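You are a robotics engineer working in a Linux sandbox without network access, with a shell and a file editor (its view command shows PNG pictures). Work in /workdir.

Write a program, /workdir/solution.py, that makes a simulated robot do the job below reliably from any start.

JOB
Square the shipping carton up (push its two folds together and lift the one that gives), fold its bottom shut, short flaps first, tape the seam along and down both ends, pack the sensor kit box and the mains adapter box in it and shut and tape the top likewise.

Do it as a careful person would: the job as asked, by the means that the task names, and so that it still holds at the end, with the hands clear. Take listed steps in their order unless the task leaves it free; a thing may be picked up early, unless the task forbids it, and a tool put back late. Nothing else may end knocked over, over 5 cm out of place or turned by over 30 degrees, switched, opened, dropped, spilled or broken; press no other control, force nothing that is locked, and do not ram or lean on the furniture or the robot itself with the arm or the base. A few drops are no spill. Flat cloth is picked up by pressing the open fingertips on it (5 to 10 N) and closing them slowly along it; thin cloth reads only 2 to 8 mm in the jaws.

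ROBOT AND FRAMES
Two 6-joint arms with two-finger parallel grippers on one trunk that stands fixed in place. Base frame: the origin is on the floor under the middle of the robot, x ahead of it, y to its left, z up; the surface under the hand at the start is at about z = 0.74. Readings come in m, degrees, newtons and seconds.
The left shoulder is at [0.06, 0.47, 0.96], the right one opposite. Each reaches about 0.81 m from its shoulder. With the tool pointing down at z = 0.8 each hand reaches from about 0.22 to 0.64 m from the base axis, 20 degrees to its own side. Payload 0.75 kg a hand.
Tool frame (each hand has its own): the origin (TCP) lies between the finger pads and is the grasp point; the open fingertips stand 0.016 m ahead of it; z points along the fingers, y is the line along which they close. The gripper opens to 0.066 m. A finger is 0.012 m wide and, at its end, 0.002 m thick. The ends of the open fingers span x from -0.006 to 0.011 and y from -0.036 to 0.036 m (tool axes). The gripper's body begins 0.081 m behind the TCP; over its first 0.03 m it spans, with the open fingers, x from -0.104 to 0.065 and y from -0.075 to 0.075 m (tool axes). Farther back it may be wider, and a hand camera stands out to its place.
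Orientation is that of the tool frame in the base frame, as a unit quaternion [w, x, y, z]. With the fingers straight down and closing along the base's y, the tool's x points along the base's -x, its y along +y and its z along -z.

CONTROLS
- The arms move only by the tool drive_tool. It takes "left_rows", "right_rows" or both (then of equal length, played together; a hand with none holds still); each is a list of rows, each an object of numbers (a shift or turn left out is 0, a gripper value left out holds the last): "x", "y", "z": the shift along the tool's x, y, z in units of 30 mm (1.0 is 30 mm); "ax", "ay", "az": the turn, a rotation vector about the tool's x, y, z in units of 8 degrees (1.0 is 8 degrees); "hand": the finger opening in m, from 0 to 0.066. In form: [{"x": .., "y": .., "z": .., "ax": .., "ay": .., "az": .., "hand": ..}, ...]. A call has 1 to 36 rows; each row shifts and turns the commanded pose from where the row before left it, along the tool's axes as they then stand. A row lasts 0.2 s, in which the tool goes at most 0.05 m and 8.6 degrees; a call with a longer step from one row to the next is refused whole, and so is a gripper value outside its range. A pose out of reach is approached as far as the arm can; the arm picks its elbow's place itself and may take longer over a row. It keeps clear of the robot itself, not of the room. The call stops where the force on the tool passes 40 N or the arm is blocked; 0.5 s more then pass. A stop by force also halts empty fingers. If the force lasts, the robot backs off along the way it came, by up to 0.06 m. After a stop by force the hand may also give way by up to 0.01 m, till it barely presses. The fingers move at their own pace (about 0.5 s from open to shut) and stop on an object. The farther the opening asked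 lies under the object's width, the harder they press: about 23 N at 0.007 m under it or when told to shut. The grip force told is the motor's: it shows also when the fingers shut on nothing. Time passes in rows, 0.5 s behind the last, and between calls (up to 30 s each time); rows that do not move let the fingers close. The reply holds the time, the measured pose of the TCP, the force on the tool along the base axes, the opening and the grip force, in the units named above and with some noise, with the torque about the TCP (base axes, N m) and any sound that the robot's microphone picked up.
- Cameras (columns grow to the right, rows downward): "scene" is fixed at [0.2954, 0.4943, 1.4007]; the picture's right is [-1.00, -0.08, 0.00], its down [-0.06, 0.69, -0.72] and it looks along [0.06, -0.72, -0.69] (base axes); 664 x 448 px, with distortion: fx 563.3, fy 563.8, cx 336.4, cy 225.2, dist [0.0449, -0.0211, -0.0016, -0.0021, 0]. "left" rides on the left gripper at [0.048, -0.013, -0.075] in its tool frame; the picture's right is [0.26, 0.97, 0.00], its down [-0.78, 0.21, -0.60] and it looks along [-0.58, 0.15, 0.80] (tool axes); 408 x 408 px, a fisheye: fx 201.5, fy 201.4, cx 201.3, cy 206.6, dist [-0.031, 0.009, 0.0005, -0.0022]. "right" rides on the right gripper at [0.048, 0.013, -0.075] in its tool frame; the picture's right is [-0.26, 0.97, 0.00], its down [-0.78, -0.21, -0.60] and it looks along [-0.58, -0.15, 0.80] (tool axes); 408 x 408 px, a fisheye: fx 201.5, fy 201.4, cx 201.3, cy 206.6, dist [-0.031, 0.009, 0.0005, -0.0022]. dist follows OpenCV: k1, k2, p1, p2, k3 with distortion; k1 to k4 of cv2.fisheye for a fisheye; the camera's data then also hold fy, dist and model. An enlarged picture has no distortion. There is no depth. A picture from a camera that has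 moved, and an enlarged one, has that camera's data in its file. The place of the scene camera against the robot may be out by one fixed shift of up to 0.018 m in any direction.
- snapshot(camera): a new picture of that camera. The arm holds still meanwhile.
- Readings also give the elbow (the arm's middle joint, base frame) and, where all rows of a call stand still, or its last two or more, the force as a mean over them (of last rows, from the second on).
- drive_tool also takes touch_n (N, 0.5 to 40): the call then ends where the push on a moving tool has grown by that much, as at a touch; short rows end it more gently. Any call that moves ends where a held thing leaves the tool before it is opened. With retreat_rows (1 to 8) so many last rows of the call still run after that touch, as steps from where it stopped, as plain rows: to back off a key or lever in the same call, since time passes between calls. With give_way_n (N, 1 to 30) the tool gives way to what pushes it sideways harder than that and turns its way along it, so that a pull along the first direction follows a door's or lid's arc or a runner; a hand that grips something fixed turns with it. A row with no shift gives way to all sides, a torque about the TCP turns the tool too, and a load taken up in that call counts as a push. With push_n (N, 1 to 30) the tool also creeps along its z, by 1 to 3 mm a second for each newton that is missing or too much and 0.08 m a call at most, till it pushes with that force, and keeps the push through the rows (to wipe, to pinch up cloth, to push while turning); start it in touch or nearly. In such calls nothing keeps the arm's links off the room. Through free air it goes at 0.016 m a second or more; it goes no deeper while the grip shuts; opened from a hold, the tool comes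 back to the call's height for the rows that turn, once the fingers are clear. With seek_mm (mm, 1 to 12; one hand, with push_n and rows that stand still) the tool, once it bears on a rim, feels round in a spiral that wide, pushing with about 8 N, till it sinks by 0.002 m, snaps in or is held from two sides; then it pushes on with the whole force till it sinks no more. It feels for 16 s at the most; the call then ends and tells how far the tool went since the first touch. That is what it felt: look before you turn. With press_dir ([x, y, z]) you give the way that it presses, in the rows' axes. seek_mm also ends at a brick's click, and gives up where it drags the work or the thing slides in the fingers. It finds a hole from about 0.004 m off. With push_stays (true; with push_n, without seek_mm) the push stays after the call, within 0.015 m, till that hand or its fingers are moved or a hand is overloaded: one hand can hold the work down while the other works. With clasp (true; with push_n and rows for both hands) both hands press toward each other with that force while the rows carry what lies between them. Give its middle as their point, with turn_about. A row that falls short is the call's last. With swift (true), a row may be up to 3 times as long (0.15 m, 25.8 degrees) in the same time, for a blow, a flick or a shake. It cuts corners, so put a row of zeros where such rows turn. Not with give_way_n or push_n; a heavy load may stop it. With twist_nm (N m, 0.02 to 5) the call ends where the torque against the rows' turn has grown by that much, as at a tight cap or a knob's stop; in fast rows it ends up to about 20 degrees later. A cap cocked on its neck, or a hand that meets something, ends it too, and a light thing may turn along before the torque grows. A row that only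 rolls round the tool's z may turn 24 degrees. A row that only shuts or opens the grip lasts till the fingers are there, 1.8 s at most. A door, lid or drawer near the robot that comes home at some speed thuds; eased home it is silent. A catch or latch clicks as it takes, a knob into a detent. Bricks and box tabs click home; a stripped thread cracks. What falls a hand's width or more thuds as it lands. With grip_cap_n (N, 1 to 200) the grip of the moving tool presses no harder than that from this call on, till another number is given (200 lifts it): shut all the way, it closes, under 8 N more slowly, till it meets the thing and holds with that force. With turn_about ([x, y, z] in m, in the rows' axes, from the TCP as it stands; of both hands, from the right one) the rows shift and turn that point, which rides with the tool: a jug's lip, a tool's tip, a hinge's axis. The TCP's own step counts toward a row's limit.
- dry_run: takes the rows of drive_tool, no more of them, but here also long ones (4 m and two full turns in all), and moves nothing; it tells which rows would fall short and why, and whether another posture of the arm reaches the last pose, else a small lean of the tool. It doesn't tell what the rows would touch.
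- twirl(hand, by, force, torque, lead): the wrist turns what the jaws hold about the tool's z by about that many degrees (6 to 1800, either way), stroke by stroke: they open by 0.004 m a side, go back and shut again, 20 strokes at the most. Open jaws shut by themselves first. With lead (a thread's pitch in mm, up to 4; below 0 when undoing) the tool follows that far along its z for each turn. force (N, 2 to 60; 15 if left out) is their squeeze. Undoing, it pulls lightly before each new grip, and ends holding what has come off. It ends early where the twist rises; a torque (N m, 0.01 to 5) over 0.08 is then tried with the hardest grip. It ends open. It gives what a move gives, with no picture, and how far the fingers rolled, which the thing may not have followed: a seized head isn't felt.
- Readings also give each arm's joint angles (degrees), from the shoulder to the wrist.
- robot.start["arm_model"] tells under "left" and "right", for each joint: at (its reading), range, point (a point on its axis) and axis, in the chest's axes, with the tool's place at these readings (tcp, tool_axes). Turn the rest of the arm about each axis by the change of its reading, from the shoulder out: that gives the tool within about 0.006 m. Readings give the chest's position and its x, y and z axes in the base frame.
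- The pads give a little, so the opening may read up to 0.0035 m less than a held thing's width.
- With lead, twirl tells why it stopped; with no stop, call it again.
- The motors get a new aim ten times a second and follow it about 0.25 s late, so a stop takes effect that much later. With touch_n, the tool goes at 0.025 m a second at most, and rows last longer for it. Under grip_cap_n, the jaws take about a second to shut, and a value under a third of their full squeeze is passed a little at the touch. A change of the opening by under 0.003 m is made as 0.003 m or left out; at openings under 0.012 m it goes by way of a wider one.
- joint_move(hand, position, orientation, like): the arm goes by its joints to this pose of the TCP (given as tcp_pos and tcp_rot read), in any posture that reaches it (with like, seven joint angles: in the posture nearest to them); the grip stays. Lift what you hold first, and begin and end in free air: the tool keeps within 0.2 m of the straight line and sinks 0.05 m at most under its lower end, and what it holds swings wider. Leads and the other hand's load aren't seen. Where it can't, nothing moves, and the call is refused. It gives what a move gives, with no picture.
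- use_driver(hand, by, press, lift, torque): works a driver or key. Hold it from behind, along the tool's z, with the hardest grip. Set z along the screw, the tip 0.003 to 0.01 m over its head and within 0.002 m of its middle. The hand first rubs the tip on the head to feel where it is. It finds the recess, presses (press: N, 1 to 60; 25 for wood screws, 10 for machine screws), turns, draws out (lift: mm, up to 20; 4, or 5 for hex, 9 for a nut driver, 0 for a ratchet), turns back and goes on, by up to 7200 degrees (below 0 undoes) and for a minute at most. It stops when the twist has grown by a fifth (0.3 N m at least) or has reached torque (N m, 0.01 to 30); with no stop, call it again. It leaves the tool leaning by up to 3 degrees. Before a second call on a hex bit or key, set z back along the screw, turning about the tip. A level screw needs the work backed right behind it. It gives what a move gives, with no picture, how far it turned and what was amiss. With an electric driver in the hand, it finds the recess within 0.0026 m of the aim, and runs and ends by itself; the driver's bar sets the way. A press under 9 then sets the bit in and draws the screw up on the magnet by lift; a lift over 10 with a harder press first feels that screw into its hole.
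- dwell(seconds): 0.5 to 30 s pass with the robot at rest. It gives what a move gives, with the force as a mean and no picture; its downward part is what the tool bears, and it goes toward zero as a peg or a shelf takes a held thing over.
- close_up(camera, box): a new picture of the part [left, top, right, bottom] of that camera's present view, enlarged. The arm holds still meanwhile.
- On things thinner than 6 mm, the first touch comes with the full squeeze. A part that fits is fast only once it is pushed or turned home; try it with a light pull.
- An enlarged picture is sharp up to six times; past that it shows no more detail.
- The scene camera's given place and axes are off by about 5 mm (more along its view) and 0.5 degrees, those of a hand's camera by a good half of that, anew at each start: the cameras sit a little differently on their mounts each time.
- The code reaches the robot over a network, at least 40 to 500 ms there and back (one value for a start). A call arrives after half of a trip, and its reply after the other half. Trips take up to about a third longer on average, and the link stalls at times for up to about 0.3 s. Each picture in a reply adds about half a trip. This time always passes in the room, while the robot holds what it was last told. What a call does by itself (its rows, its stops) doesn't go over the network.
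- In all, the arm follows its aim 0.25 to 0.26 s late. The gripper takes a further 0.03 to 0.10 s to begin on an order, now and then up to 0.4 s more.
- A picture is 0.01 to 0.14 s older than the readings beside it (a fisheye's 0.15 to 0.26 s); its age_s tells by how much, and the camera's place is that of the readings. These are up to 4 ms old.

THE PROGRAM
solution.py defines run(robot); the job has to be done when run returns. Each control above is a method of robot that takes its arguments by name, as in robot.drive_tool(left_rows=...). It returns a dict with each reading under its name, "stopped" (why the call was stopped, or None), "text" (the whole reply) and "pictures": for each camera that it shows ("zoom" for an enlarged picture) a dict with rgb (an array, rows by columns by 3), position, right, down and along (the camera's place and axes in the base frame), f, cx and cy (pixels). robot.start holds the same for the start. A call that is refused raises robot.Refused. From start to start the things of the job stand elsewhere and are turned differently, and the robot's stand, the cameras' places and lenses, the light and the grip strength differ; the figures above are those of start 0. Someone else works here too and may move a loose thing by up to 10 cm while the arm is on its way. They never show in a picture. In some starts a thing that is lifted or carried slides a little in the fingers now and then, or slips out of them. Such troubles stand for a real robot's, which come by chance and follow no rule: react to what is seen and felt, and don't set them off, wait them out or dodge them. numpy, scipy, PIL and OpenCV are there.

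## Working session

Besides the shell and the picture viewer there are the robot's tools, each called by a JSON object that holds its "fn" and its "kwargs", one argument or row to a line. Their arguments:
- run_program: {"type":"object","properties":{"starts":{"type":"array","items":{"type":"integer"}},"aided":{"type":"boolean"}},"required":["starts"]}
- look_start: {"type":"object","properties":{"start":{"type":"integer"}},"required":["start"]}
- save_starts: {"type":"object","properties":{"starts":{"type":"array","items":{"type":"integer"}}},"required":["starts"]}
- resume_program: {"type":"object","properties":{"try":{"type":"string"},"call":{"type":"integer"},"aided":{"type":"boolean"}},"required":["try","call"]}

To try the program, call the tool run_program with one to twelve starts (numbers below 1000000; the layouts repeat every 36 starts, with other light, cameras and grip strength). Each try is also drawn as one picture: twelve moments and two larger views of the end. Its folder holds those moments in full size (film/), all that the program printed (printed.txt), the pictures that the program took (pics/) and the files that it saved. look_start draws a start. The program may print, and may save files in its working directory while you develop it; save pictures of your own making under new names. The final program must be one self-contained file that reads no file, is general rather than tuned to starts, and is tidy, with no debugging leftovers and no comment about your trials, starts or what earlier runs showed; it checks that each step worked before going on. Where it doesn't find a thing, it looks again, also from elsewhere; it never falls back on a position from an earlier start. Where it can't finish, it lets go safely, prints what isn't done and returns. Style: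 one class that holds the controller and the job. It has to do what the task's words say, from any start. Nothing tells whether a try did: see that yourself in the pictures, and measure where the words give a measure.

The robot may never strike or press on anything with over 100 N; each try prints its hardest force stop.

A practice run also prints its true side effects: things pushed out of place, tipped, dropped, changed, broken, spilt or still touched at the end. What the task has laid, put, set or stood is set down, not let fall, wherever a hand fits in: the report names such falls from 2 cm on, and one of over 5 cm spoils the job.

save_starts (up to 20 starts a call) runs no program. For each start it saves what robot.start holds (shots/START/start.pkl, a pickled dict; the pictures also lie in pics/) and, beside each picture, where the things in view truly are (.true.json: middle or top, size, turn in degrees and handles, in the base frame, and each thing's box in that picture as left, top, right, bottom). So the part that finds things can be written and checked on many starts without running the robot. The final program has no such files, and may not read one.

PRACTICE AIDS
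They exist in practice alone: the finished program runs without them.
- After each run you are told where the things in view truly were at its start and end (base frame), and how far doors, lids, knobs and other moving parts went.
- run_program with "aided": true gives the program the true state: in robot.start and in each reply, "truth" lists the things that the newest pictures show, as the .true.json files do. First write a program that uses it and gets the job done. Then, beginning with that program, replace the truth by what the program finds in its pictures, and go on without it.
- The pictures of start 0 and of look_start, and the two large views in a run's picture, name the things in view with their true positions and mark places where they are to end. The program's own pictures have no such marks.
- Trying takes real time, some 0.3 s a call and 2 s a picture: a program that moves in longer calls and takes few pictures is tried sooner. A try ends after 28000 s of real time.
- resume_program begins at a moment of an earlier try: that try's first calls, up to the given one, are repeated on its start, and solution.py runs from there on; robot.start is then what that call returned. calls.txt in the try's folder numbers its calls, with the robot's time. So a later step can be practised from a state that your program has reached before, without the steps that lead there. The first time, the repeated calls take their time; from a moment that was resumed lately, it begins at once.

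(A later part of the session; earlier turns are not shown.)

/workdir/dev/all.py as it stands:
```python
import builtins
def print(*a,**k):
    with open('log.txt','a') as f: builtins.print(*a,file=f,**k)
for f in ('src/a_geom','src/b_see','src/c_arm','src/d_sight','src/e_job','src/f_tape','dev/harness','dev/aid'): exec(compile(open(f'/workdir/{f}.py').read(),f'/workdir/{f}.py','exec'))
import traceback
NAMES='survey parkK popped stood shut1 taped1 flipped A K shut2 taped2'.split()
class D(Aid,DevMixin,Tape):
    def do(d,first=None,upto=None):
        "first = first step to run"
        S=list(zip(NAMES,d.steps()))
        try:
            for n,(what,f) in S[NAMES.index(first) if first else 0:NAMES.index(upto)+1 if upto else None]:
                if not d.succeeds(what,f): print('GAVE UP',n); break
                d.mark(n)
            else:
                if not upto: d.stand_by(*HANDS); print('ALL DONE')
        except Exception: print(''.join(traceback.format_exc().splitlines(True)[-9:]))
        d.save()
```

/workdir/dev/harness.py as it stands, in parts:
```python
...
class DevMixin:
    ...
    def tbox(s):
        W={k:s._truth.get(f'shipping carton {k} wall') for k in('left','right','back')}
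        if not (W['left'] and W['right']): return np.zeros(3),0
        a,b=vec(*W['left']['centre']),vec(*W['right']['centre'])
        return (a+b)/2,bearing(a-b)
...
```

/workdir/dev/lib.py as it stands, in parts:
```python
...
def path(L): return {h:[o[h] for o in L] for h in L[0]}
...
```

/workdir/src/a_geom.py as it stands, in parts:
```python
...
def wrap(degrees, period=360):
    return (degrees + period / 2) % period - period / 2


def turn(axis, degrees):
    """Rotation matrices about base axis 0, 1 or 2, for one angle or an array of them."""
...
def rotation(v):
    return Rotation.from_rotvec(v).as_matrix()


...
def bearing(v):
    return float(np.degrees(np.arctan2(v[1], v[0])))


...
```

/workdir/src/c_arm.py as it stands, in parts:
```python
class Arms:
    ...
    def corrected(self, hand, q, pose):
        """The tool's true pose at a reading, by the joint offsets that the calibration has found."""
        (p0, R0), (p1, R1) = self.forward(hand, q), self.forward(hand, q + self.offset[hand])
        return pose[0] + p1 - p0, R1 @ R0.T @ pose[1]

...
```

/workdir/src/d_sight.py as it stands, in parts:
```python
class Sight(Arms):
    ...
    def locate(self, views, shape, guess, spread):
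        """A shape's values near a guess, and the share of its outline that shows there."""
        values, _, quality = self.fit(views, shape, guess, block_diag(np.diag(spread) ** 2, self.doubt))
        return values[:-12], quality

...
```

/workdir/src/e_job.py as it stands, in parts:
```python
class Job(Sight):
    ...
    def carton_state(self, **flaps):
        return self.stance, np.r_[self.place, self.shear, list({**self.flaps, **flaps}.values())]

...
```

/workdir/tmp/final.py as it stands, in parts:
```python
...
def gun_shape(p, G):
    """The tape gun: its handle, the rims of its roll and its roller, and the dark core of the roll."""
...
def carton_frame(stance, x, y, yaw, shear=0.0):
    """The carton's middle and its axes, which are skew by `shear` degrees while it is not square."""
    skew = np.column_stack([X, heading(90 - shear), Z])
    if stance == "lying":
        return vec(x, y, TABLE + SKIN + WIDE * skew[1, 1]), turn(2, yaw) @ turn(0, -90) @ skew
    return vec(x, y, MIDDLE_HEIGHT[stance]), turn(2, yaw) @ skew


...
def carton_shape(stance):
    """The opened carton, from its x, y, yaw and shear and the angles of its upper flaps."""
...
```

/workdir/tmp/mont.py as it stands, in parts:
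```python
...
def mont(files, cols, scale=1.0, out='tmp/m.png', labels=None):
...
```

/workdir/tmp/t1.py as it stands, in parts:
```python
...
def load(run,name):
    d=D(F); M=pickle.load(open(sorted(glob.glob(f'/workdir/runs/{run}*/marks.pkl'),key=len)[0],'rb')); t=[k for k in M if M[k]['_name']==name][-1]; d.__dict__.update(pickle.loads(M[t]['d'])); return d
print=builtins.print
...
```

```bash
cd /workdir && for s in 4 10; do echo "== $s"; sed -n '/MARK short/,/MARK shut1/p' runs/107_start$s/log.txt | cut -c1-185 | sed 's/tilt=90 *//'; done; echo == 15;  sed -n '/MARK stood/,/MARK shut1/p' runs/107_start15/log.txt | cut -c1-185| sed 's/tilt=90 *//'
```

```text
== 4
== MARK short call 145 t=277.4 real=325
[155] fold 0 wall 87 l94 r93 f-1 b9 c=[ 0.384 -0.008  0.866] yaw=87 l dp=[-2. -3.  1.] F=[-2.  2.  1.] w=0.0659 r dp=[ 9. -7. -8.] F=[10.  5.  4.] w=0.0
[157] fold end wall 87 l93 r93 f-1 b90 c=[ 0.376 -0.02   0.866] yaw=85 l dp=[-9. -6.  1.] F=[-4.  4.  1.] w=0.0659 r dp=[12. -5.  5.] F=[ 5. -0. 14.] w=0.0
[159] long down wall 87 l93 r93 f-1 b90 c=[ 0.376 -0.02   0.866] yaw=85 l dp=[-9. -7.  0.] F=[-4.  1.  1.] w=0.0659 r dp=[12. -5.  5.] F=[ 7.  0. 17.] w=0.0
[164] inv true 369 -20 86 2 93 93 -1 49 | guess 18 17 6 | fit 1 10 0 2 4 2 1 -0 [0.65]
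   let up far 26 11
[176] fold 0 wall 87 l93 r93 f-1 b49 c=[ 0.369 -0.02   0.866] yaw=86 l dp=[-1.  0. -3.] F=[-1.  0. -3.] w=0.0659 r dp=[-1.  1.  3.] F=[ 6.  4. -0.] w=0.0
[178] fold end wall 87 l93 r93 f2 b49 c=[ 0.392 -0.03   0.867] yaw=82 l dp=[-32. -16.  -5.] F=[-11.  -0.   6.] w=0.0659 r dp=[ 20. -15.   4.] F=[11.  2. -2.] w=0.0
[180] long down wall 87 l93 r93 f2 b49 c=[ 0.392 -0.031  0.867] yaw=82 l dp=[-32. -16.  -5.] F=[-11.   0.  11.] w=0.0659 r dp=[ 21. -15.   5.] F=[11.  2. -2.] w=0.0
[185] inv true 394 -25 87 2 93 93 1 49 | guess -24 16 -0 | fit 1 6 -0 -0 -1 -3 58 -2 [0.6]
   let up near -1 1
Could not fold its bottom shut: the near flap didn't go down.
   at call 185 348.0 ['shut_bottom', 'let_up', 'require']
[189] inv true 394 -25 87 2 93 93 1 49 | guess 1 6 -0 | fit 0 6 -0 0 -1 -2 5 -2 [0.63]
[200] fold 0 wall 87 l93 r93 f1 b50 c=[ 0.391 -0.026  0.866] yaw=86 l dp=[ 0.  1. -5.] F=[-1.  6. -0.] w=0.0659 r dp=[ 0. -1.  3.] F=[ 6.  4. -1.] w=0.0
[202] fold end wall 87 l93 r93 f5 b51 c=[ 0.414 -0.038  0.866] yaw=82 l dp=[-36. -20.  -5.] F=[-11.  -0.   8.] w=0.0659 r dp=[ 18. -16.   4.] F=[ 9. -0. -3.] w=0.0
[204] long down wall 87 l93 r93 f5 b51 c=[ 0.414 -0.038  0.867] yaw=82 l dp=[-35. -20.  -5.] F=[-11.  -1.  13.] w=0.0655 r dp=[ 19. -16.   4.] F=[10.  1. -2.] w=0.0
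[209] inv true 416 -35 84 3 93 93 5 49 | guess -22 16 2 | fit 16 10 2 2 2 -9 44 -1 [75.    0.49]
   let up near -16 1
Could not fold its bottom shut: the near flap didn't go down.
   at call 209 386.0 ['shut_bottom', 'let_up', 'require']
[213] inv true 416 -35 84 3 93 93 5 49 | guess 16 10 2 | fit 2 7 -0 0 -1 -2 2 -2 [0.6]
[227] inv true 394 -8 91 2 93 93 5 49 | guess -4 8 -1 | fit 2 7 -0 -0 -2 -3 5 -2 [0.59 0.57]
[240] fold 0 wall 87 l93 r93 f6 b50 c=[ 0.379 -0.005  0.866] yaw=86 l dp=[-1.  1. -0.] F=[-3.  7.  0.] w=0.0655 r dp=[ 1. -1.  1.] F=[ 6.  4. -1.] w=0.0
[242] fold end wall 87 l93 r93 f90 b53 c=[ 0.392 -0.003  0.866] yaw=79 l dp=[2. 0. 6.] F=[-1. -1.  9.] w=0.0655 r dp=[ 3. -2.  1.] F=[ 7.  5. -0.] w=0.0
[244] long down wall 87 l93 r93 f90 b53 c=[ 0.392 -0.003  0.866] yaw=79 l dp=[ 2. -1.  6.] F=[-0. -3. 15.] w=0.0655 r dp=[ 3. -2.  2.] F=[ 8.  4. -0.] w=0.0
[249] inv true 392 -3 79 2 93 93 49 49 | guess 3 2 11 | fit 2 2 0 -2 1 -4 -3 -1 [0.65]
   let up near 58 12
== MARK shut1 call 249 t=463.6 real=570
== 10
== MARK short call 158 t=332.8 real=360
[170] fold 0 wall 88 l94 r95 f-1 b9 c=[0.387 0.008 0.866] yaw=78 l dp=[-2. -2.  2.] F=[-4.  4.  1.] w=0.066 r dp=[ 5. -5. -8.] F=[10.  5.  2.] w=0.0
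[172] fold end wall 87 l94 r95 f-1 b90 c=[ 0.374 -0.014  0.866] yaw=85 l dp=[-8. -5. -1.] F=[-4.  4.  1.] w=0.066 r dp=[ 8. -3.  4.] F=[ 6.  1. 14.] w=0.0
[174] long down wall 87 l94 r95 f-1 b90 c=[ 0.374 -0.014  0.866] yaw=85 l dp=[-8. -5. -1.] F=[-5.  3.  1.] w=0.066 r dp=[ 8. -4.  4.] F=[ 6.  1. 18.] w=0.0
[179] inv true 368 -13 86 2 94 95 -1 50 | guess 19 14 4 | fit 8 3 1 -1 23 14 -0 1 [0.58]
   let up far 37 10
[192] fold 0 wall 87 l94 r95 f-1 b50 c=[ 0.368 -0.013  0.866] yaw=86 l dp=[ 1.  2. -0.] F=[-0.  3. -2.] w=0.066 r dp=[-2.  1.  1.] F=[ 6.  6. -1.] w=0.0
[194] fold end wall 87 l94 r95 f2 b50 c=[ 0.394 -0.026  0.866] yaw=81 l dp=[-34. -16.  -5.] F=[-11.   0.   4.] w=0.066 r dp=[ 20. -17.   2.] F=[10.  0. -2.] w=0.0
[196] long down wall 87 l94 r95 f2 b50 c=[ 0.395 -0.027  0.867] yaw=81 l dp=[-33. -16.  -6.] F=[-10.   1.  10.] w=0.066 r dp=[ 22. -18.   2.] F=[13.  2. -2.] w=0.0
[201] inv true 398 -24 86 3 94 95 1 50 | guess -22 13 1 | fit 9 2 -0 -1 17 14 60 -1 [6.   0.59]
   let up near -8 0
Could not fold its bottom shut: the near flap didn't go down.
   at call 201 416.4 ['shut_bottom', 'let_up', 'require']
[205] inv true 398 -24 86 3 94 95 1 50 | guess 9 2 -0 | fit 6 1 0 -2 23 -0 1 0 [0.58]
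[219] inv true 388 -4 90 3 94 95 1 50 | guess 3 4 -0 | fit 6 2 1 -1 20 -1 1 -1 [0.61 0.6 ]
[232] fold 0 wall 87 l94 r95 f2 b51 c=[ 0.374 -0.003  0.866] yaw=86 l dp=[-0.  0.  1.] F=[-1.  0. -3.] w=0.0656 r dp=[-1.  1.  2.] F=[ 5.  3. -0.] w=0.0
[234] fold end wall 87 l94 r95 f90 b52 c=[ 0.384 -0.001  0.866] yaw=82 l dp=[ 0. -0.  6.] F=[-0. -2.  7.] w=0.0656 r dp=[-2.  1.  3.] F=[-2.  0. -1.] w=0.0
[236] long down wall 87 l94 r95 f90 b52 c=[ 0.384 -0.001  0.866] yaw=82 l dp=[ 2. -1.  5.] F=[ 0. -3. 13.] w=0.0656 r dp=[-2.  1.  4.] F=[-1. -2. -1.] w=0.0
[241] inv true 384 -1 82 2 94 95 50 50 | guess 10 -1 9 | fit 5 2 -0 1 23 -3 -5 -1 [0.66]
   let up near 61 11
== MARK shut1 call 241 t=491.8 real=560
== 15
== MARK stood call 164 t=315.0 real=351
[175] fold 0 wall 82 l1 r1 f0 b0 c=[0.382 0.004 0.866] yaw=93 l dp=[-0.  2. -0.] F=[-5.  4. -1.] w=0.0658 r dp=[-0. -2. -1.] F=[-4. -4. -2.] w=0.066
[177] fold end wall 88 l125 r127 f-2 b-2 c=[0.385 0.003 0.866] yaw=93 l dp=[3. 2. 1.] F=[ 1. -1.  7.] w=0.066 r dp=[ 2. -1.  1.] F=[1. 1. 5.] w=0.066
[179] short down wall 88 l122 r122 f-2 b-2 c=[0.384 0.003 0.866] yaw=92 l dp=[ 2. -4.  2.] F=[ 4. -8.  1.] w=0.066 r dp=[1. 4. 3.] F=[5. 7. 1.] w=0.066
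[181] pinched wall 88 l172 r172 f-1 b-1 c=[0.386 0.003 0.866] yaw=93 l dp=[ 3. -0.  2.] F=[ 3. -4.  2.] w=0.006 r dp=[ 2. -1.  2.] F=[4. 4. 2.] w=0.0062
[187] inv true 384 3 93 2 112 112 -1 -1 | guess -5 -3 -0 | fit -2 -2 -0 1 -2 -2 4 -4 [0.68]
== MARK short call 187 t=349.8 real=391
[201] fold 0 wall 89 l96 r96 f-1 b13 c=[0.383 0.005 0.866] yaw=85 l dp=[-2. -4.  3.] F=[-2.  2.  1.] w=0.0656 r dp=[ 6. -4. -9.] F=[10.  3.  4.] w=0.0
[203] fold end wall 87 l96 r96 f-1 b90 c=[ 0.374 -0.01   0.866] yaw=89 l dp=[-7. -7.  2.] F=[-4.  0.  1.] w=0.0658 r dp=[ 9. -2.  6.] F=[ 5. -3. 17.] w=0.0
[205] long down wall 87 l96 r96 f-1 b90 c=[ 0.374 -0.01   0.866] yaw=89 l dp=[-7. -7.  2.] F=[-3.  0. -0.] w=0.0658 r dp=[ 9. -2.  6.] F=[ 4. -3. 22.] w=0.0
[210] inv true 371 -9 89 2 96 96 -1 50 | guess 12 10 3 | fit 0 1 1 -0 13 11 2 -0 [0.58]
   let up far 35 12
[220] fold 0 wall 87 l96 r96 f-1 b50 c=[ 0.362 -0.008  0.866] yaw=87 l dp=[ 1. -0.  0.] F=[-1. -1. -3.] w=0.0658 r dp=[-2.  0. -7.] F=[ 6.  4. -1.] w=0.0
[222] fold end wall 87 l96 r96 f90 b52 c=[ 0.368 -0.008  0.866] yaw=85 l dp=[ 2. -2.  6.] F=[-0. -3.  8.] w=0.0658 r dp=[-2.  0. -5.] F=[ 4.  2. -1.] w=0.0
[224] long down wall 87 l96 r96 f90 b52 c=[ 0.368 -0.008  0.866] yaw=85 l dp=[ 2. -2.  5.] F=[ 0. -2. 13.] w=0.0658 r dp=[-2.  0. -5.] F=[ 3.  3. -0.] w=0.0
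[229] inv true 368 -9 85 2 96 96 50 50 | guess 3 1 6 | fit 1 -1 -1 1 4 8 -4 -1 [0.65]
   let up near 59 12
== MARK shut1 call 229 t=427.2 real=484
```

```bash
cd /workdir && for s in 27 4 10 15; do echo "== $s"; sed -n '/MARK shut1/,$p' runs/107_start$s/log.txt | grep -E "tape|true|confirm|held" | grep -v recheck | cut -c1-150 | head -9; done; for s in 0 11 16; do echo "== $s"; sed -n '/MARK parkK/,$p' runs/107_start$s/log.txt | grep -v recheck | cut -c1-150 | head -22; done
```

```text
== 27
[202] inv true 392 -150 125 2 94 94 50 50 | guess -2 -5 2 | fit 1 1 -0 -0 17 0 -0 -0 [0.65]
   tape g err [6. 4.] 0.4
   confirm [-2.  1.  1.] 0.69
[224] held wall 87 l94 r94 f90 b90 c=[ 0.391 -0.15   0.866] yaw=125 tilt=90       l dp=[-1.  0.  9.] F=[ 1. -2. 14.] w=0.0601 r dp=[ -3.  -3. -16.] F=
[288] inv true 393 -151 126 3 94 94 90 90 | guess 0 2 -1 | fit 4 -0 0 -3 17 0 -0 -0 [0.74 0.59]
   tape [ 0.48  0.51  0.51  0.56  0.55  0.58  0.57  0.6   0.58  0.6   0.53  0.54  0.4  -0.01]
Could not tape its bottom: the tape doesn't lie right.
   at call 288 586.6 ['tape', 'require']
[292] inv true 393 -151 126 3 94 94 90 90 | guess 4 -0 0 | fit 5 -0 0 -3 17 0 -0 -0 [0.74 0.74]
== 4
[263] inv true 386 -158 129 2 93 93 49 49 | guess 5 4 -2 | fit 4 5 1 -1 -2 -2 -1 -2 [0.62]
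   tape g err [11.  4.] -0.0
   confirm [-2. -0.  0.] 0.7
[285] held wall 87 l93 r93 f90 b90 c=[ 0.384 -0.159  0.866] yaw=129 tilt=90       l dp=[-1. -1.  9.] F=[ 1. -1. 17.] w=0.0597 r dp=[ -2.  -1. -14.] F=
[351] inv true 386 -158 129 3 93 93 90 90 | guess 3 4 0 | fit 4 4 0 -3 -2 -2 -0 -0 [0.69 0.52]
   tape [0.49 0.52 0.51 0.53 0.54 0.57 0.55 0.57 0.55 0.58 0.52 0.46 0.55 0.54]
== MARK taped1 call 351 t=651.5 real=897
[365] inv true 385 -7 89 2 93 93 90 90 | guess 5 7 1 | fit 5 3 -0 -2 -2 -2 -0 -0 [0.72 0.23]
[380] inv true 373 -5 88 -2 90 90 90 90 | guess 17 5 2 | fit 2 9 0 2 1 1 -0 -0 [0.66 0.67]
== 10
[255] inv true 386 -153 128 2 94 95 50 50 | guess 4 -2 -1 | fit 5 3 0 0 19 0 -1 -1 [0.62]
   tape g err [9. 2.] 0.6
   confirm [-1.  0.  0.] 0.73
[277] held wall 87 l94 r95 f90 b90 c=[ 0.385 -0.154  0.866] yaw=128 tilt=90       l dp=[1. 2. 7.] F=[ 2. -4. 15.] w=0.0596 r dp=[ -1.  -1. -13.] F=[-3
[342] inv true 384 -152 129 3 94 95 90 90 | guess 7 2 -0 | fit 7 3 -0 -3 19 0 -0 -0 [0.68 0.53]
   tape [0.52 0.54 0.54 0.57 0.61 0.63 0.62 0.61 0.6  0.62 0.56 0.56 0.57 0.57]
== MARK taped1 call 342 t=707.7 real=898
[358] inv true 377 -3 91 2 94 95 90 90 | guess 13 3 -1 | fit 6 1 0 -2 19 0 -0 -0 [0.71 0.24]
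[375] inv true 368 -2 90 -2 91 91 90 90 | guess 22 2 0 | fit 6 1 0 2 22 4 -0 -0 [0.64 0.66]
== 15
[243] inv true 393 -149 128 2 96 96 49 50 | guess -3 -6 -1 | fit -3 -2 -1 0 -2 -4 2 -2 [0.66]
   tape g err [-0. -1.] -0.8
   confirm [2. 1. 1.] 0.71
[266] held wall 87 l96 r96 f90 b90 c=[ 0.392 -0.149  0.866] yaw=128 tilt=90       l dp=[3. 1. 8.] F=[ 1. -3. 16.] w=0.06 r dp=[ -2.  -0. -14.] F=[-4. 
[331] inv true 392 -147 128 2 96 96 90 90 | guess -2 -3 -1 | fit -0 -5 0 -2 -2 -4 -0 -0 [0.72 0.55]
   tape [0.5  0.57 0.54 0.58 0.57 0.59 0.55 0.56 0.53 0.59 0.52 0.51 0.49 0.46]
== MARK taped1 call 331 t=622.2 real=803
[346] inv true 388 2 91 3 96 96 90 90 | guess 3 -2 -1 | fit 1 -6 -0 -3 -2 -4 -0 -0 [0.71 0.2 ]
[362] inv true 374 3 90 -3 92 92 90 90 | guess 16 -3 0 | fit -0 1 -0 3 1 -0 -0 -0 [0.67 0.7 ]
== 0
== MARK parkK call 59 t=100.5 real=123
   goal [ 0.39  -0.06   0.747] -90
   flat c err [-3.  6.] -0.3 [ 0.3325 -0.2014] -80
   flat c err [-4.  3.] -0.4 [ 0.319  -0.1896] -76
   flat c err [-4.  4.] -0.8 [ 0.3578 -0.113 ] -84
   flat c err [ 4. 45.] -0.4 [ 0.3754 -0.0524] -95
== MARK lined call 95 t=178.4 real=208
Could not square the carton up: the flat carton doesn't open.
   at call 108 204.8 ['square_up', 'lift_fold']
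   goal [ 0.39  -0.06   0.747] -90
   flat c err [ 3. 46.] -0.3 [ 0.377  -0.0477] -96
== MARK lined call 116 t=216.1 real=249
Could not square the carton up: the flat carton doesn't open.
   at call 134 243.1 ['square_up', 'lift_fold']
   goal [ 0.39  -0.06   0.747] -90
   flat c err [ 4. 47.] -0.6 [ 0.3798 -0.0437] -97
== MARK lined call 142 t=254.8 real=296
Could not square the carton up: the flat carton doesn't open.
   at call 161 282.8 ['square_up', 'lift_fold']
GAVE UP popped
== 11
== MARK parkK call 60 t=101.1 real=123
   goal [ 0.39  -0.06   0.747] -90
   flat c err [-8. -3.] -0.5 [ 0.4251 -0.192 ] -68
   flat c err [-8. -5.] -1.3 [ 0.3931 -0.0685] -92
== MARK lined call 74 t=129.2 real=151
Could not square the carton up: can't find the carton.
   at call 116 209.9 ['square_up', 'see_carton']
   goal [ 0.39  -0.06   0.747] -90
   flat c err [-7. -2.] -1.1 [0.3486 0.0886] -113
  !![132] heard: thud
   flat c err [ 81. 125.] 53.3 [0.3379 0.3448] 91
  !![148] stopped in row 6 (left hand): the force on the tool passed its limit at 40 N (the readings are from after the stop); the commanded pose is n
Could not square the carton up: stopped in row 6 (left hand): the force on the tool passed its limit at 40 N.
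   at call 148 265.9 ['square_up', 'line_up_pack', 'go', 'play']
   goal [ 0.39  -0.06   0.747] -90
   flat c err [ 3. -0.] -0.9 [0.3239 0.3368] -91
  !![157] stopped in row 6 (left hand): the force on the tool passed its limit at 41 N (the readings are from after the stop); the commanded pose is n
Could not square the carton up: stopped in row 6 (left hand): the force on the tool passed its limit at 41 N.
   at call 157 285.4 ['square_up', 'line_up_pack', 'go', 'play']
GAVE UP popped
== 16
== MARK parkK call 97 t=169.2 real=199
   goal [ 0.35  -0.045  0.747] -90
   flat c err [-3. -0.] 0.3 [ 0.3344 -0.1179] -108
   flat c err [-3. -2.] -0.2 [ 0.3387 -0.1123] -109
   flat c err [-3. -3.] 0.1 [ 0.3427 -0.1047] -109
   flat c err [ 6. 48.] 0.1 [ 0.3502 -0.046 ] -100
   flat c err [ 6. 47.] 0.7 [ 0.351  -0.0469] -100
   flat c err [ 6. 48.] 0.5 [ 0.3524 -0.0456] -100
   flat c err [ 6. 48.] 0.4 [ 0.355  -0.0442] -100
Could not square the carton up: the flat carton doesn't slide into place.
   at call 174 332.1 ['square_up', 'line_up_pack']
   goal [ 0.325 -0.045  0.747] -90
   flat c err [ 5. 48.] 0.7 [ 0.3548 -0.0445] -99
   flat c err [ 0. 42.] 0.4 [ 0.3452 -0.0477] -96
== MARK lined call 189 t=362.0 real=397
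Could not square the carton up: the flat carton doesn't open.
   at call 204 392.3 ['square_up', 'lift_fold']
   goal [ 0.35  -0.045  0.747] -90
   flat c err [ 3. 45.] 0.3 [ 0.3506 -0.0415] -97
== MARK lined call 212 t=404.8 real=443
Could not square the carton up: the flat carton doesn't open.
   at call 227 429.7 ['square_up', 'lift_fold']
```

```bash
cd /workdir && grep -E "^   tape \[|snap" runs/107_start27/log.txt | cut -c1-140; cat > tmp/t4.py <<'E'
exec(open('tmp/t1.py').read()); sys.path.insert(0,'tmp'); from mont import mont
def ends(run,ns,out='tmp/m.png'):
    V=pickle.load(open(glob.glob(f'runs/{run}*/views.pkl')[0],'rb')); ims=[];lab=[]
    for v in V:
        if v['n'] in ns:
            im=v['colour'][:,:,::-1].copy(); ims.append(im); lab.append(v['n'])
    mont(ims,2,1.5,out,lab)
if __name__=='__main__':
    V=pickle.load(open('runs/107_start27/views.pkl','rb')); print([(v['n'],v['hand'][0]) for v in V if 'carton' in v and v['n']>280])
    ends('107_start27',range(284,289))
E
python -W ignore tmp/t4.py
```

```text
  !![271] heard: snap
   tape [ 0.48  0.51  0.51  0.56  0.55  0.58  0.57  0.6   0.58  0.6   0.53  0.54  0.4  -0.01]
  !![369] heard: snap
   tape [ 0.47  0.5   0.5   0.55  0.54  0.58  0.58  0.6   0.58  0.59  0.51  0.53  0.4  -0.02]
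  !![477] heard: snap
   tape [ 0.48  0.51  0.5   0.54  0.55  0.57  0.57  0.59  0.57  0.6   0.52  0.54  0.39 -0.  ]
[(288, 'r'), (292, 'r'), (386, 'r'), (390, 'r'), (405, 'r'), (495, 'r'), (499, 'r')]
```

View /workdir/tmp/m.png

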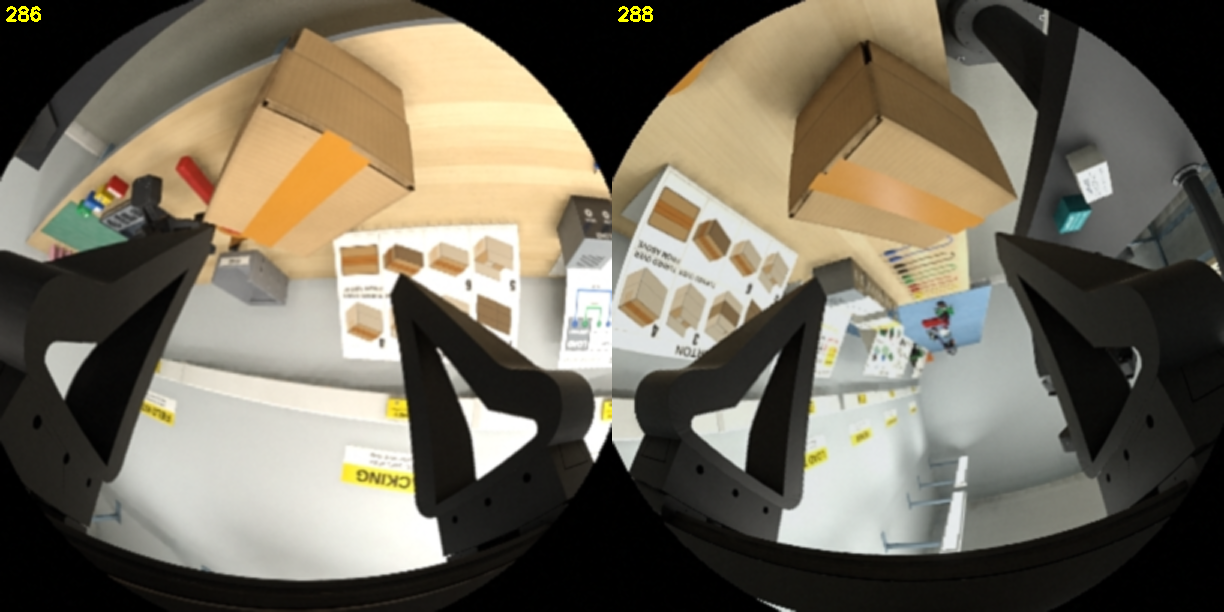

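```bash
cd /workdir && cat > tmp/t5.py <<'E'
exec(open('tmp/t1.py').read()); sys.path.insert(0,'tmp'); from mont import mont
ims=[];lab=[]
for run,n in (('107_start4',351),('107_start10',342),('107_start15',331),('107_start27',495)):
    V=pickle.load(open(glob.glob(f'runs/{run}/views.pkl')[0],'rb')); V=[v for v in V if v['n']<=n][-2:]
    for v in V: ims.append(v['colour'][10:230,60:340,::-1].copy()); lab.append(run[9:]+v['hand'][0])
mont(ims,4,1.3,'tmp/m.png',lab)
E
python -W ignore tmp/t5.py; ls runs/107_start27/film
```

```text
00_0s.png
01_58s.png
02_93s.png
03_157s.png
04_253s.png
05_305s.png
06_373s.png
07_466s.png
08_587s.png
09_717s.png
10_839s.png
11_972s.png
```

View /workdir/tmp/m.png

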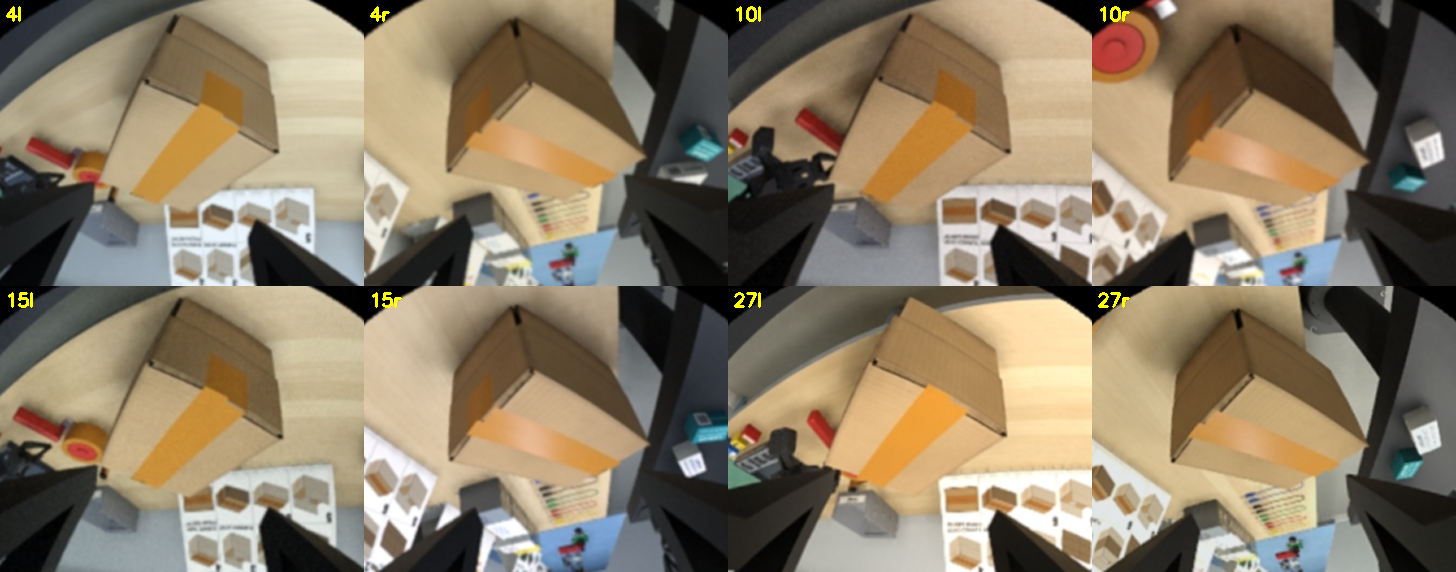

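```bash
cd /workdir && cat > tmp/t5.py <<'E'
exec(open('tmp/t1.py').read()); sys.path.insert(0,'tmp'); from mont import mont
ims=[];lab=[]
for run,a,b in (('107_start27',224,272),('107_start4',285,335)):
    V=pickle.load(open(glob.glob(f'runs/{run}/views.pkl')[0],'rb')); V=[v for v in V if a<=v['n']<=b]; print(len(V))
    d=load(run,'laid'); c,C=d.carton
    for k,v in enumerate(V):
        T=v['truth']; g=T.get('red tape gun'); 
        q,(p,R)=v['reading']; p,R=d.corrected('right',q,(p,R)); o,ax=d.gun_in_hand
        tc=(vec(*T['shipping carton left wall']['centre'])+T['shipping carton right wall']['centre'])/2
        e=vec(*g['centre'])-g['handles'][0]
        print(k,((p+R@(o+ax@ROLLER)-c)@C*1000).round(),'gun mid true',((vec(*g['centre'])-tc)@C*1000).round(),'model',((p+R@(o+ax@(0.0933,0.0172,0))-c)@C*1000).round(),g['tilt'])
    for k in (1,2,3,16,17): ims.append(V[k]['colour'][:,:,::-1].copy()); lab.append(f'{run[9:]} {k}')
mont(ims,5,0.75,'tmp/m.png',lab)
E
python -W ignore tmp/t5.py
```

```text
19
0 [-133.   -6.    3.] gun mid true [-232.   12.  118.] model [-226.   -1.  115.] 90
1 [-115.   -5.    5.] gun mid true [-215.   12.  120.] model [-209.   -1.  116.] 90
2 [-111.   -4.   28.] gun mid true [-213.   13.  142.] model [-206.    0.  138.] 90
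3 [-111.   -4.   52.] gun mid true [-213.   13.  166.] model [-206.    0.  162.] 90
4 [-109.   -5.   71.] gun mid true [-210.   12.  185.] model [-203.   -1.  182.] 90
5 [-92.  -7.  72.] gun mid true [-185.   11.  193.] model [-178.   -2.  190.] 90
6 [-85.  -2.  66.] gun mid true [-164.   14.  195.] model [-158.    1.  192.] 90
7 [-47.  -5.  67.] gun mid true [-105.    9.  205.] model [-99.  -3. 202.] 90
8 [-6. -9. 67.] gun mid true [-28.   5. 214.] model [-22.  -7. 212.] 90
9 [ 28. -12.  67.] gun mid true [ 15.   1. 214.] model [ 20. -10. 212.] 90
10 [ 51. -11.  66.] gun mid true [ 50.  -0. 214.] model [ 55. -11. 212.] 90
11 [ 87. -14.  66.] gun mid true [ 96.  -2. 213.] model [101. -13. 211.] 90
12 [108. -16.  64.] gun mid true [144.  -6. 206.] model [148. -16. 204.] 90
13 [128. -12.  54.] gun mid true [183.  -5. 188.] model [187. -15. 187.] 89
14 [129. -17.  48.] gun mid true [201. -13. 173.] model [205. -23. 172.] 88
15 [122. -17.  40.] gun mid true [198. -15. 159.] model [203. -25. 161.] 87
16 [119. -17.  31.] gun mid true [198. -16. 147.] model [202. -25. 150.] 87
17 [117. -16.  25.] gun mid true [201. -15. 137.] model [204. -24. 141.] 88
18 [117. -15.  15.] gun mid true [206. -14. 122.] model [209. -24. 128.] 87
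19
0 [-136.   -2.    6.] gun mid true [-232.   -2.  118.] model [-230.   -1.  117.] 91
1 [-118.    2.    7.] gun mid true [-216.    2.  119.] model [-213.    3.  117.] 91
2 [-116.    4.   29.] gun mid true [-215.    4.  140.] model [-211.    4.  139.] 91
3 [-115.    4.   54.] gun mid true [-215.    2.  165.] model [-211.    3.  163.] 91
4 [-110.    1.   74.] gun mid true [-211.   -1.  184.] model [-206.    1.  183.] 91
5 [-96.   1.  74.] gun mid true [-186.    1.  193.] model [-182.    2.  192.] 91
6 [-87.   5.  69.] gun mid true [-165.    3.  196.] model [-162.    4.  194.] 91
7 [-50.   6.  68.] gun mid true [-105.    3.  206.] model [-103.    5.  203.] 91
8 [-8.  3. 67.] gun mid true [-28.   0. 214.] model [-26.   3. 211.] 91
9 [23.  0. 66.] gun mid true [ 14.  -4. 214.] model [ 14.   1. 211.] 91
10 [50.  0. 65.] gun mid true [ 51.  -5. 214.] model [ 52.   0. 211.] 91
11 [80. -0. 65.] gun mid true [ 94.  -5. 213.] model [ 94.   0. 210.] 91
12 [102.  -0.  64.] gun mid true [142.  -6. 207.] model [142.  -1. 204.] 90
13 [124.   5.  52.] gun mid true [181.  -5. 190.] model [180.   2. 186.] 89
14 [124.   0.  47.] gun mid true [201. -11. 176.] model [199.  -4. 172.] 88
15 [116.   0.  43.] gun mid true [207. -12. 161.] model [202.  -6. 160.] 88
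16 [115.  -2.  32.] gun mid true [214. -13. 143.] model [209.  -8. 143.] 88
17 [115.  -4.  24.] gun mid true [214. -15. 134.] model [209. -10. 134.] 88
18 [114.  -5.  15.] gun mid true [215. -16. 125.] model [209. -11. 125.] 88
```

View /workdir/tmp/m.png

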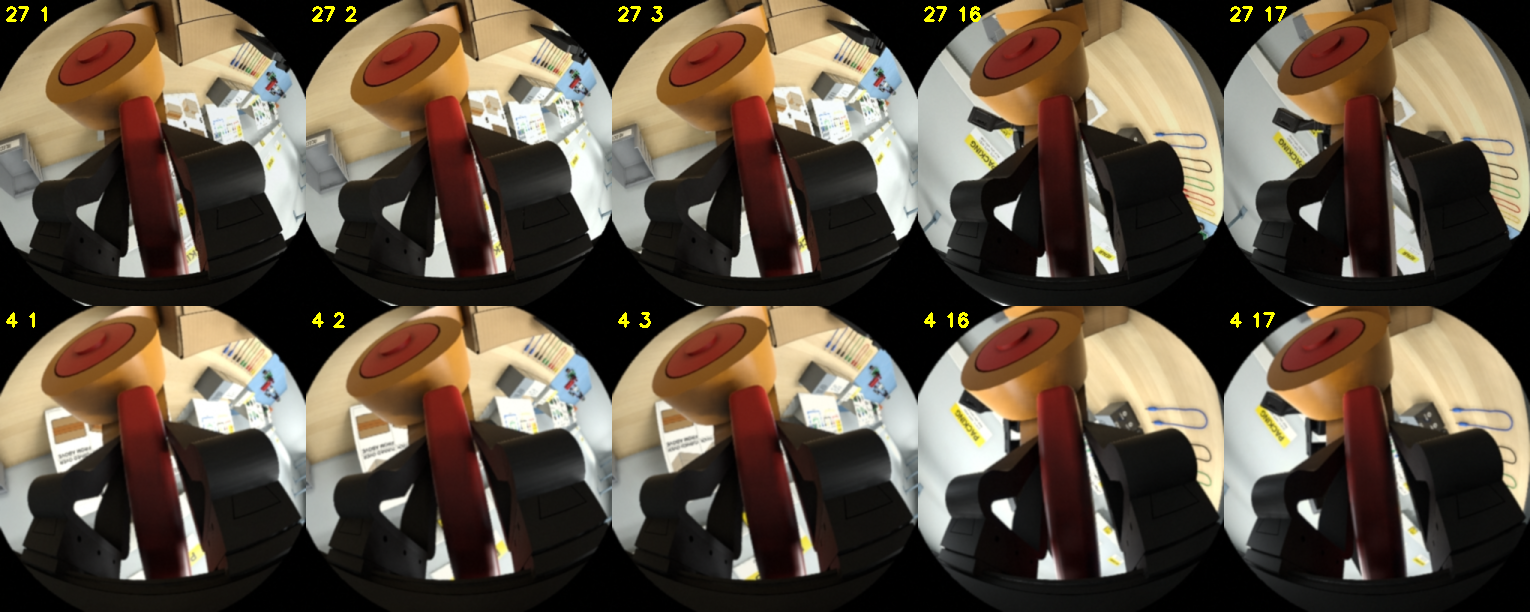

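```bash
cd /workdir && cat > tmp/t6.py <<'E'
exec(open('tmp/t1.py').read()); sys.path.insert(0,'tmp'); from mont import mont
from scipy.optimize import least_squares
def truegun(g,G0):
    H=vec(*g['handles'][0])
    def res(v):
        G=rotation(v)@G0
        return np.r_[(G@(0.0933,0.0172,0)-(vec(*g['centre'])-H))/0.0005,(np.degrees(np.arccos(G[2,2]))-g['tilt'])/0.4,wrap(bearing(G[:,0])-g['yaw'])*np.hypot(*G[:2,0])/0.4,v/0.1]
    return H,rotation(least_squares(res,np.zeros(3)).x)@G0
def tcar(T,d):
    a,b=(vec(*T[f'shipping carton {k} wall']['centre']) for k in('left','right')); y=d.place[2]+wrap(bearing(a-b)-d.place[2],180); return (a+b)/2,turn(2,y)
ims=[];lab=[]
for f in sorted(glob.glob('runs/10[37]_*/marks.pkl')+glob.glob('runs/094_*/marks.pkl')):
    M=pickle.load(open(f,'rb')); V=None
    for t,m in M.items():
        if m['_name']!='mid': continue
        d=D(F); d.__dict__.update(pickle.loads(m['d'])); V=V or pickle.load(open(f.replace('marks','views'),'rb'))
        L=[k for k,v in enumerate(V) if v['n']<d._n and v['hand']=='left']
        if not L: continue
        k=L[-1]; v=V[k]; r=V[k-1]
        if r['hand']!='right' or d._n-v['n']>60: continue
        v=dict(v,colour=v['colour'].astype('f4')+12); c,rad=v['robot']; keep=np.r_[:12+15,len(rad)-10:len(rad)]; v['robot']=c[keep],rad[keep]
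        p,R=d.corrected('right',*r['reading']); o,ax=d.gun_in_hand; roller=p+R@(o+ax@ROLLER)
        prev=[mm for tt,mm in M.items() if tt<t and mm['_name']=='carried'][-1]; d.flaps=pickle.loads(prev['d'])['flaps']
        stance,guess=d.carton_state()
        def shape(x):
            G=rotation(np.radians(x[11:14]))@R@ax
            return [[*a,*b] for a,b in zip(carton_shape(stance)(x[:8]),gun_shape(roller+x[8:11]-G@ROLLER,G))]
        x,q=d.locate([v],shape,np.r_[guess,np.zeros(6)],np.r_[0.008,0.008,3,3,[8]*4,[0.008]*3,[2]*3])
        c,C=carton_frame(stance,*x[:3]); T=v['truth']; H,G=truegun(T['red tape gun'],R@ax); tc,TC=tcar(T,d)
        true=(H+G@ROLLER-tc)@TC
        print(f.split('/')[1],stance[:3],'before',(((roller-d.carton[0])@d.carton[1]-true)*1000).round(),'after',(((roller+x[8:11]-c)@C-true)*1000).round(),round(q,2))
        ims.append(OUT[0][60:500,150:650]); lab.append(f.split('/')[1])
mont(ims[-6:],3,0.9,'tmp/m.png',lab[-6:])
E
python -W ignore tmp/t6.py
```

```text
103_start0 inv before [-204.   -4.  -25.] after [-206.   13.  -23.] 0.55
103_start0 inv before [-209.  -12.  -33.] after [-212.   -2.  -29.] 0.57
103_start14 inv before [-215.   61.  -34.] after [-215.   59.  -32.] 0.64
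103_start14 inv before [-230.   89.  -24.] after [-233.   87.  -17.] 0.62
103_start14 inv before [-212.   60.  -42.] after [-212.   66.  -40.] 0.59
103_start14 inv before [-203.   55.  -44.] after [-205.   52.  -42.] 0.54
103_start14 inv before [-196.   22.  -37.] after [-196.   29.  -36.] 0.57
103_start5 inv before [-250.  -12.  -82.] after [-249.   -8.  -84.] 0.58
103_start5 inv before [-244.    4.  -45.] after [-242.    7.  -45.] 0.49
103_start7 inv before [-230.  -41.    0.] after [-230.  -42.    1.] 0.68
107_start10 inv before [-1.  1. -1.] after [ 2.  0. -2.] 0.73
107_start15 inv before [ 1.  2. -3.] after [ 1.  3. -6.] 0.69
107_start27 inv before [ 0. -4. -7.] after [-1.  1. -9.] 0.7
107_start27 inv before [ 5.  0. -5.] after [ 3.  1. -4.] 0.62
107_start27 inv before [ 4. -1. -6.] after [ 0. -1. -4.] 0.64
107_start4 inv before [ 3.  3. -3.] after [ 2.  1. -5.] 0.71
```

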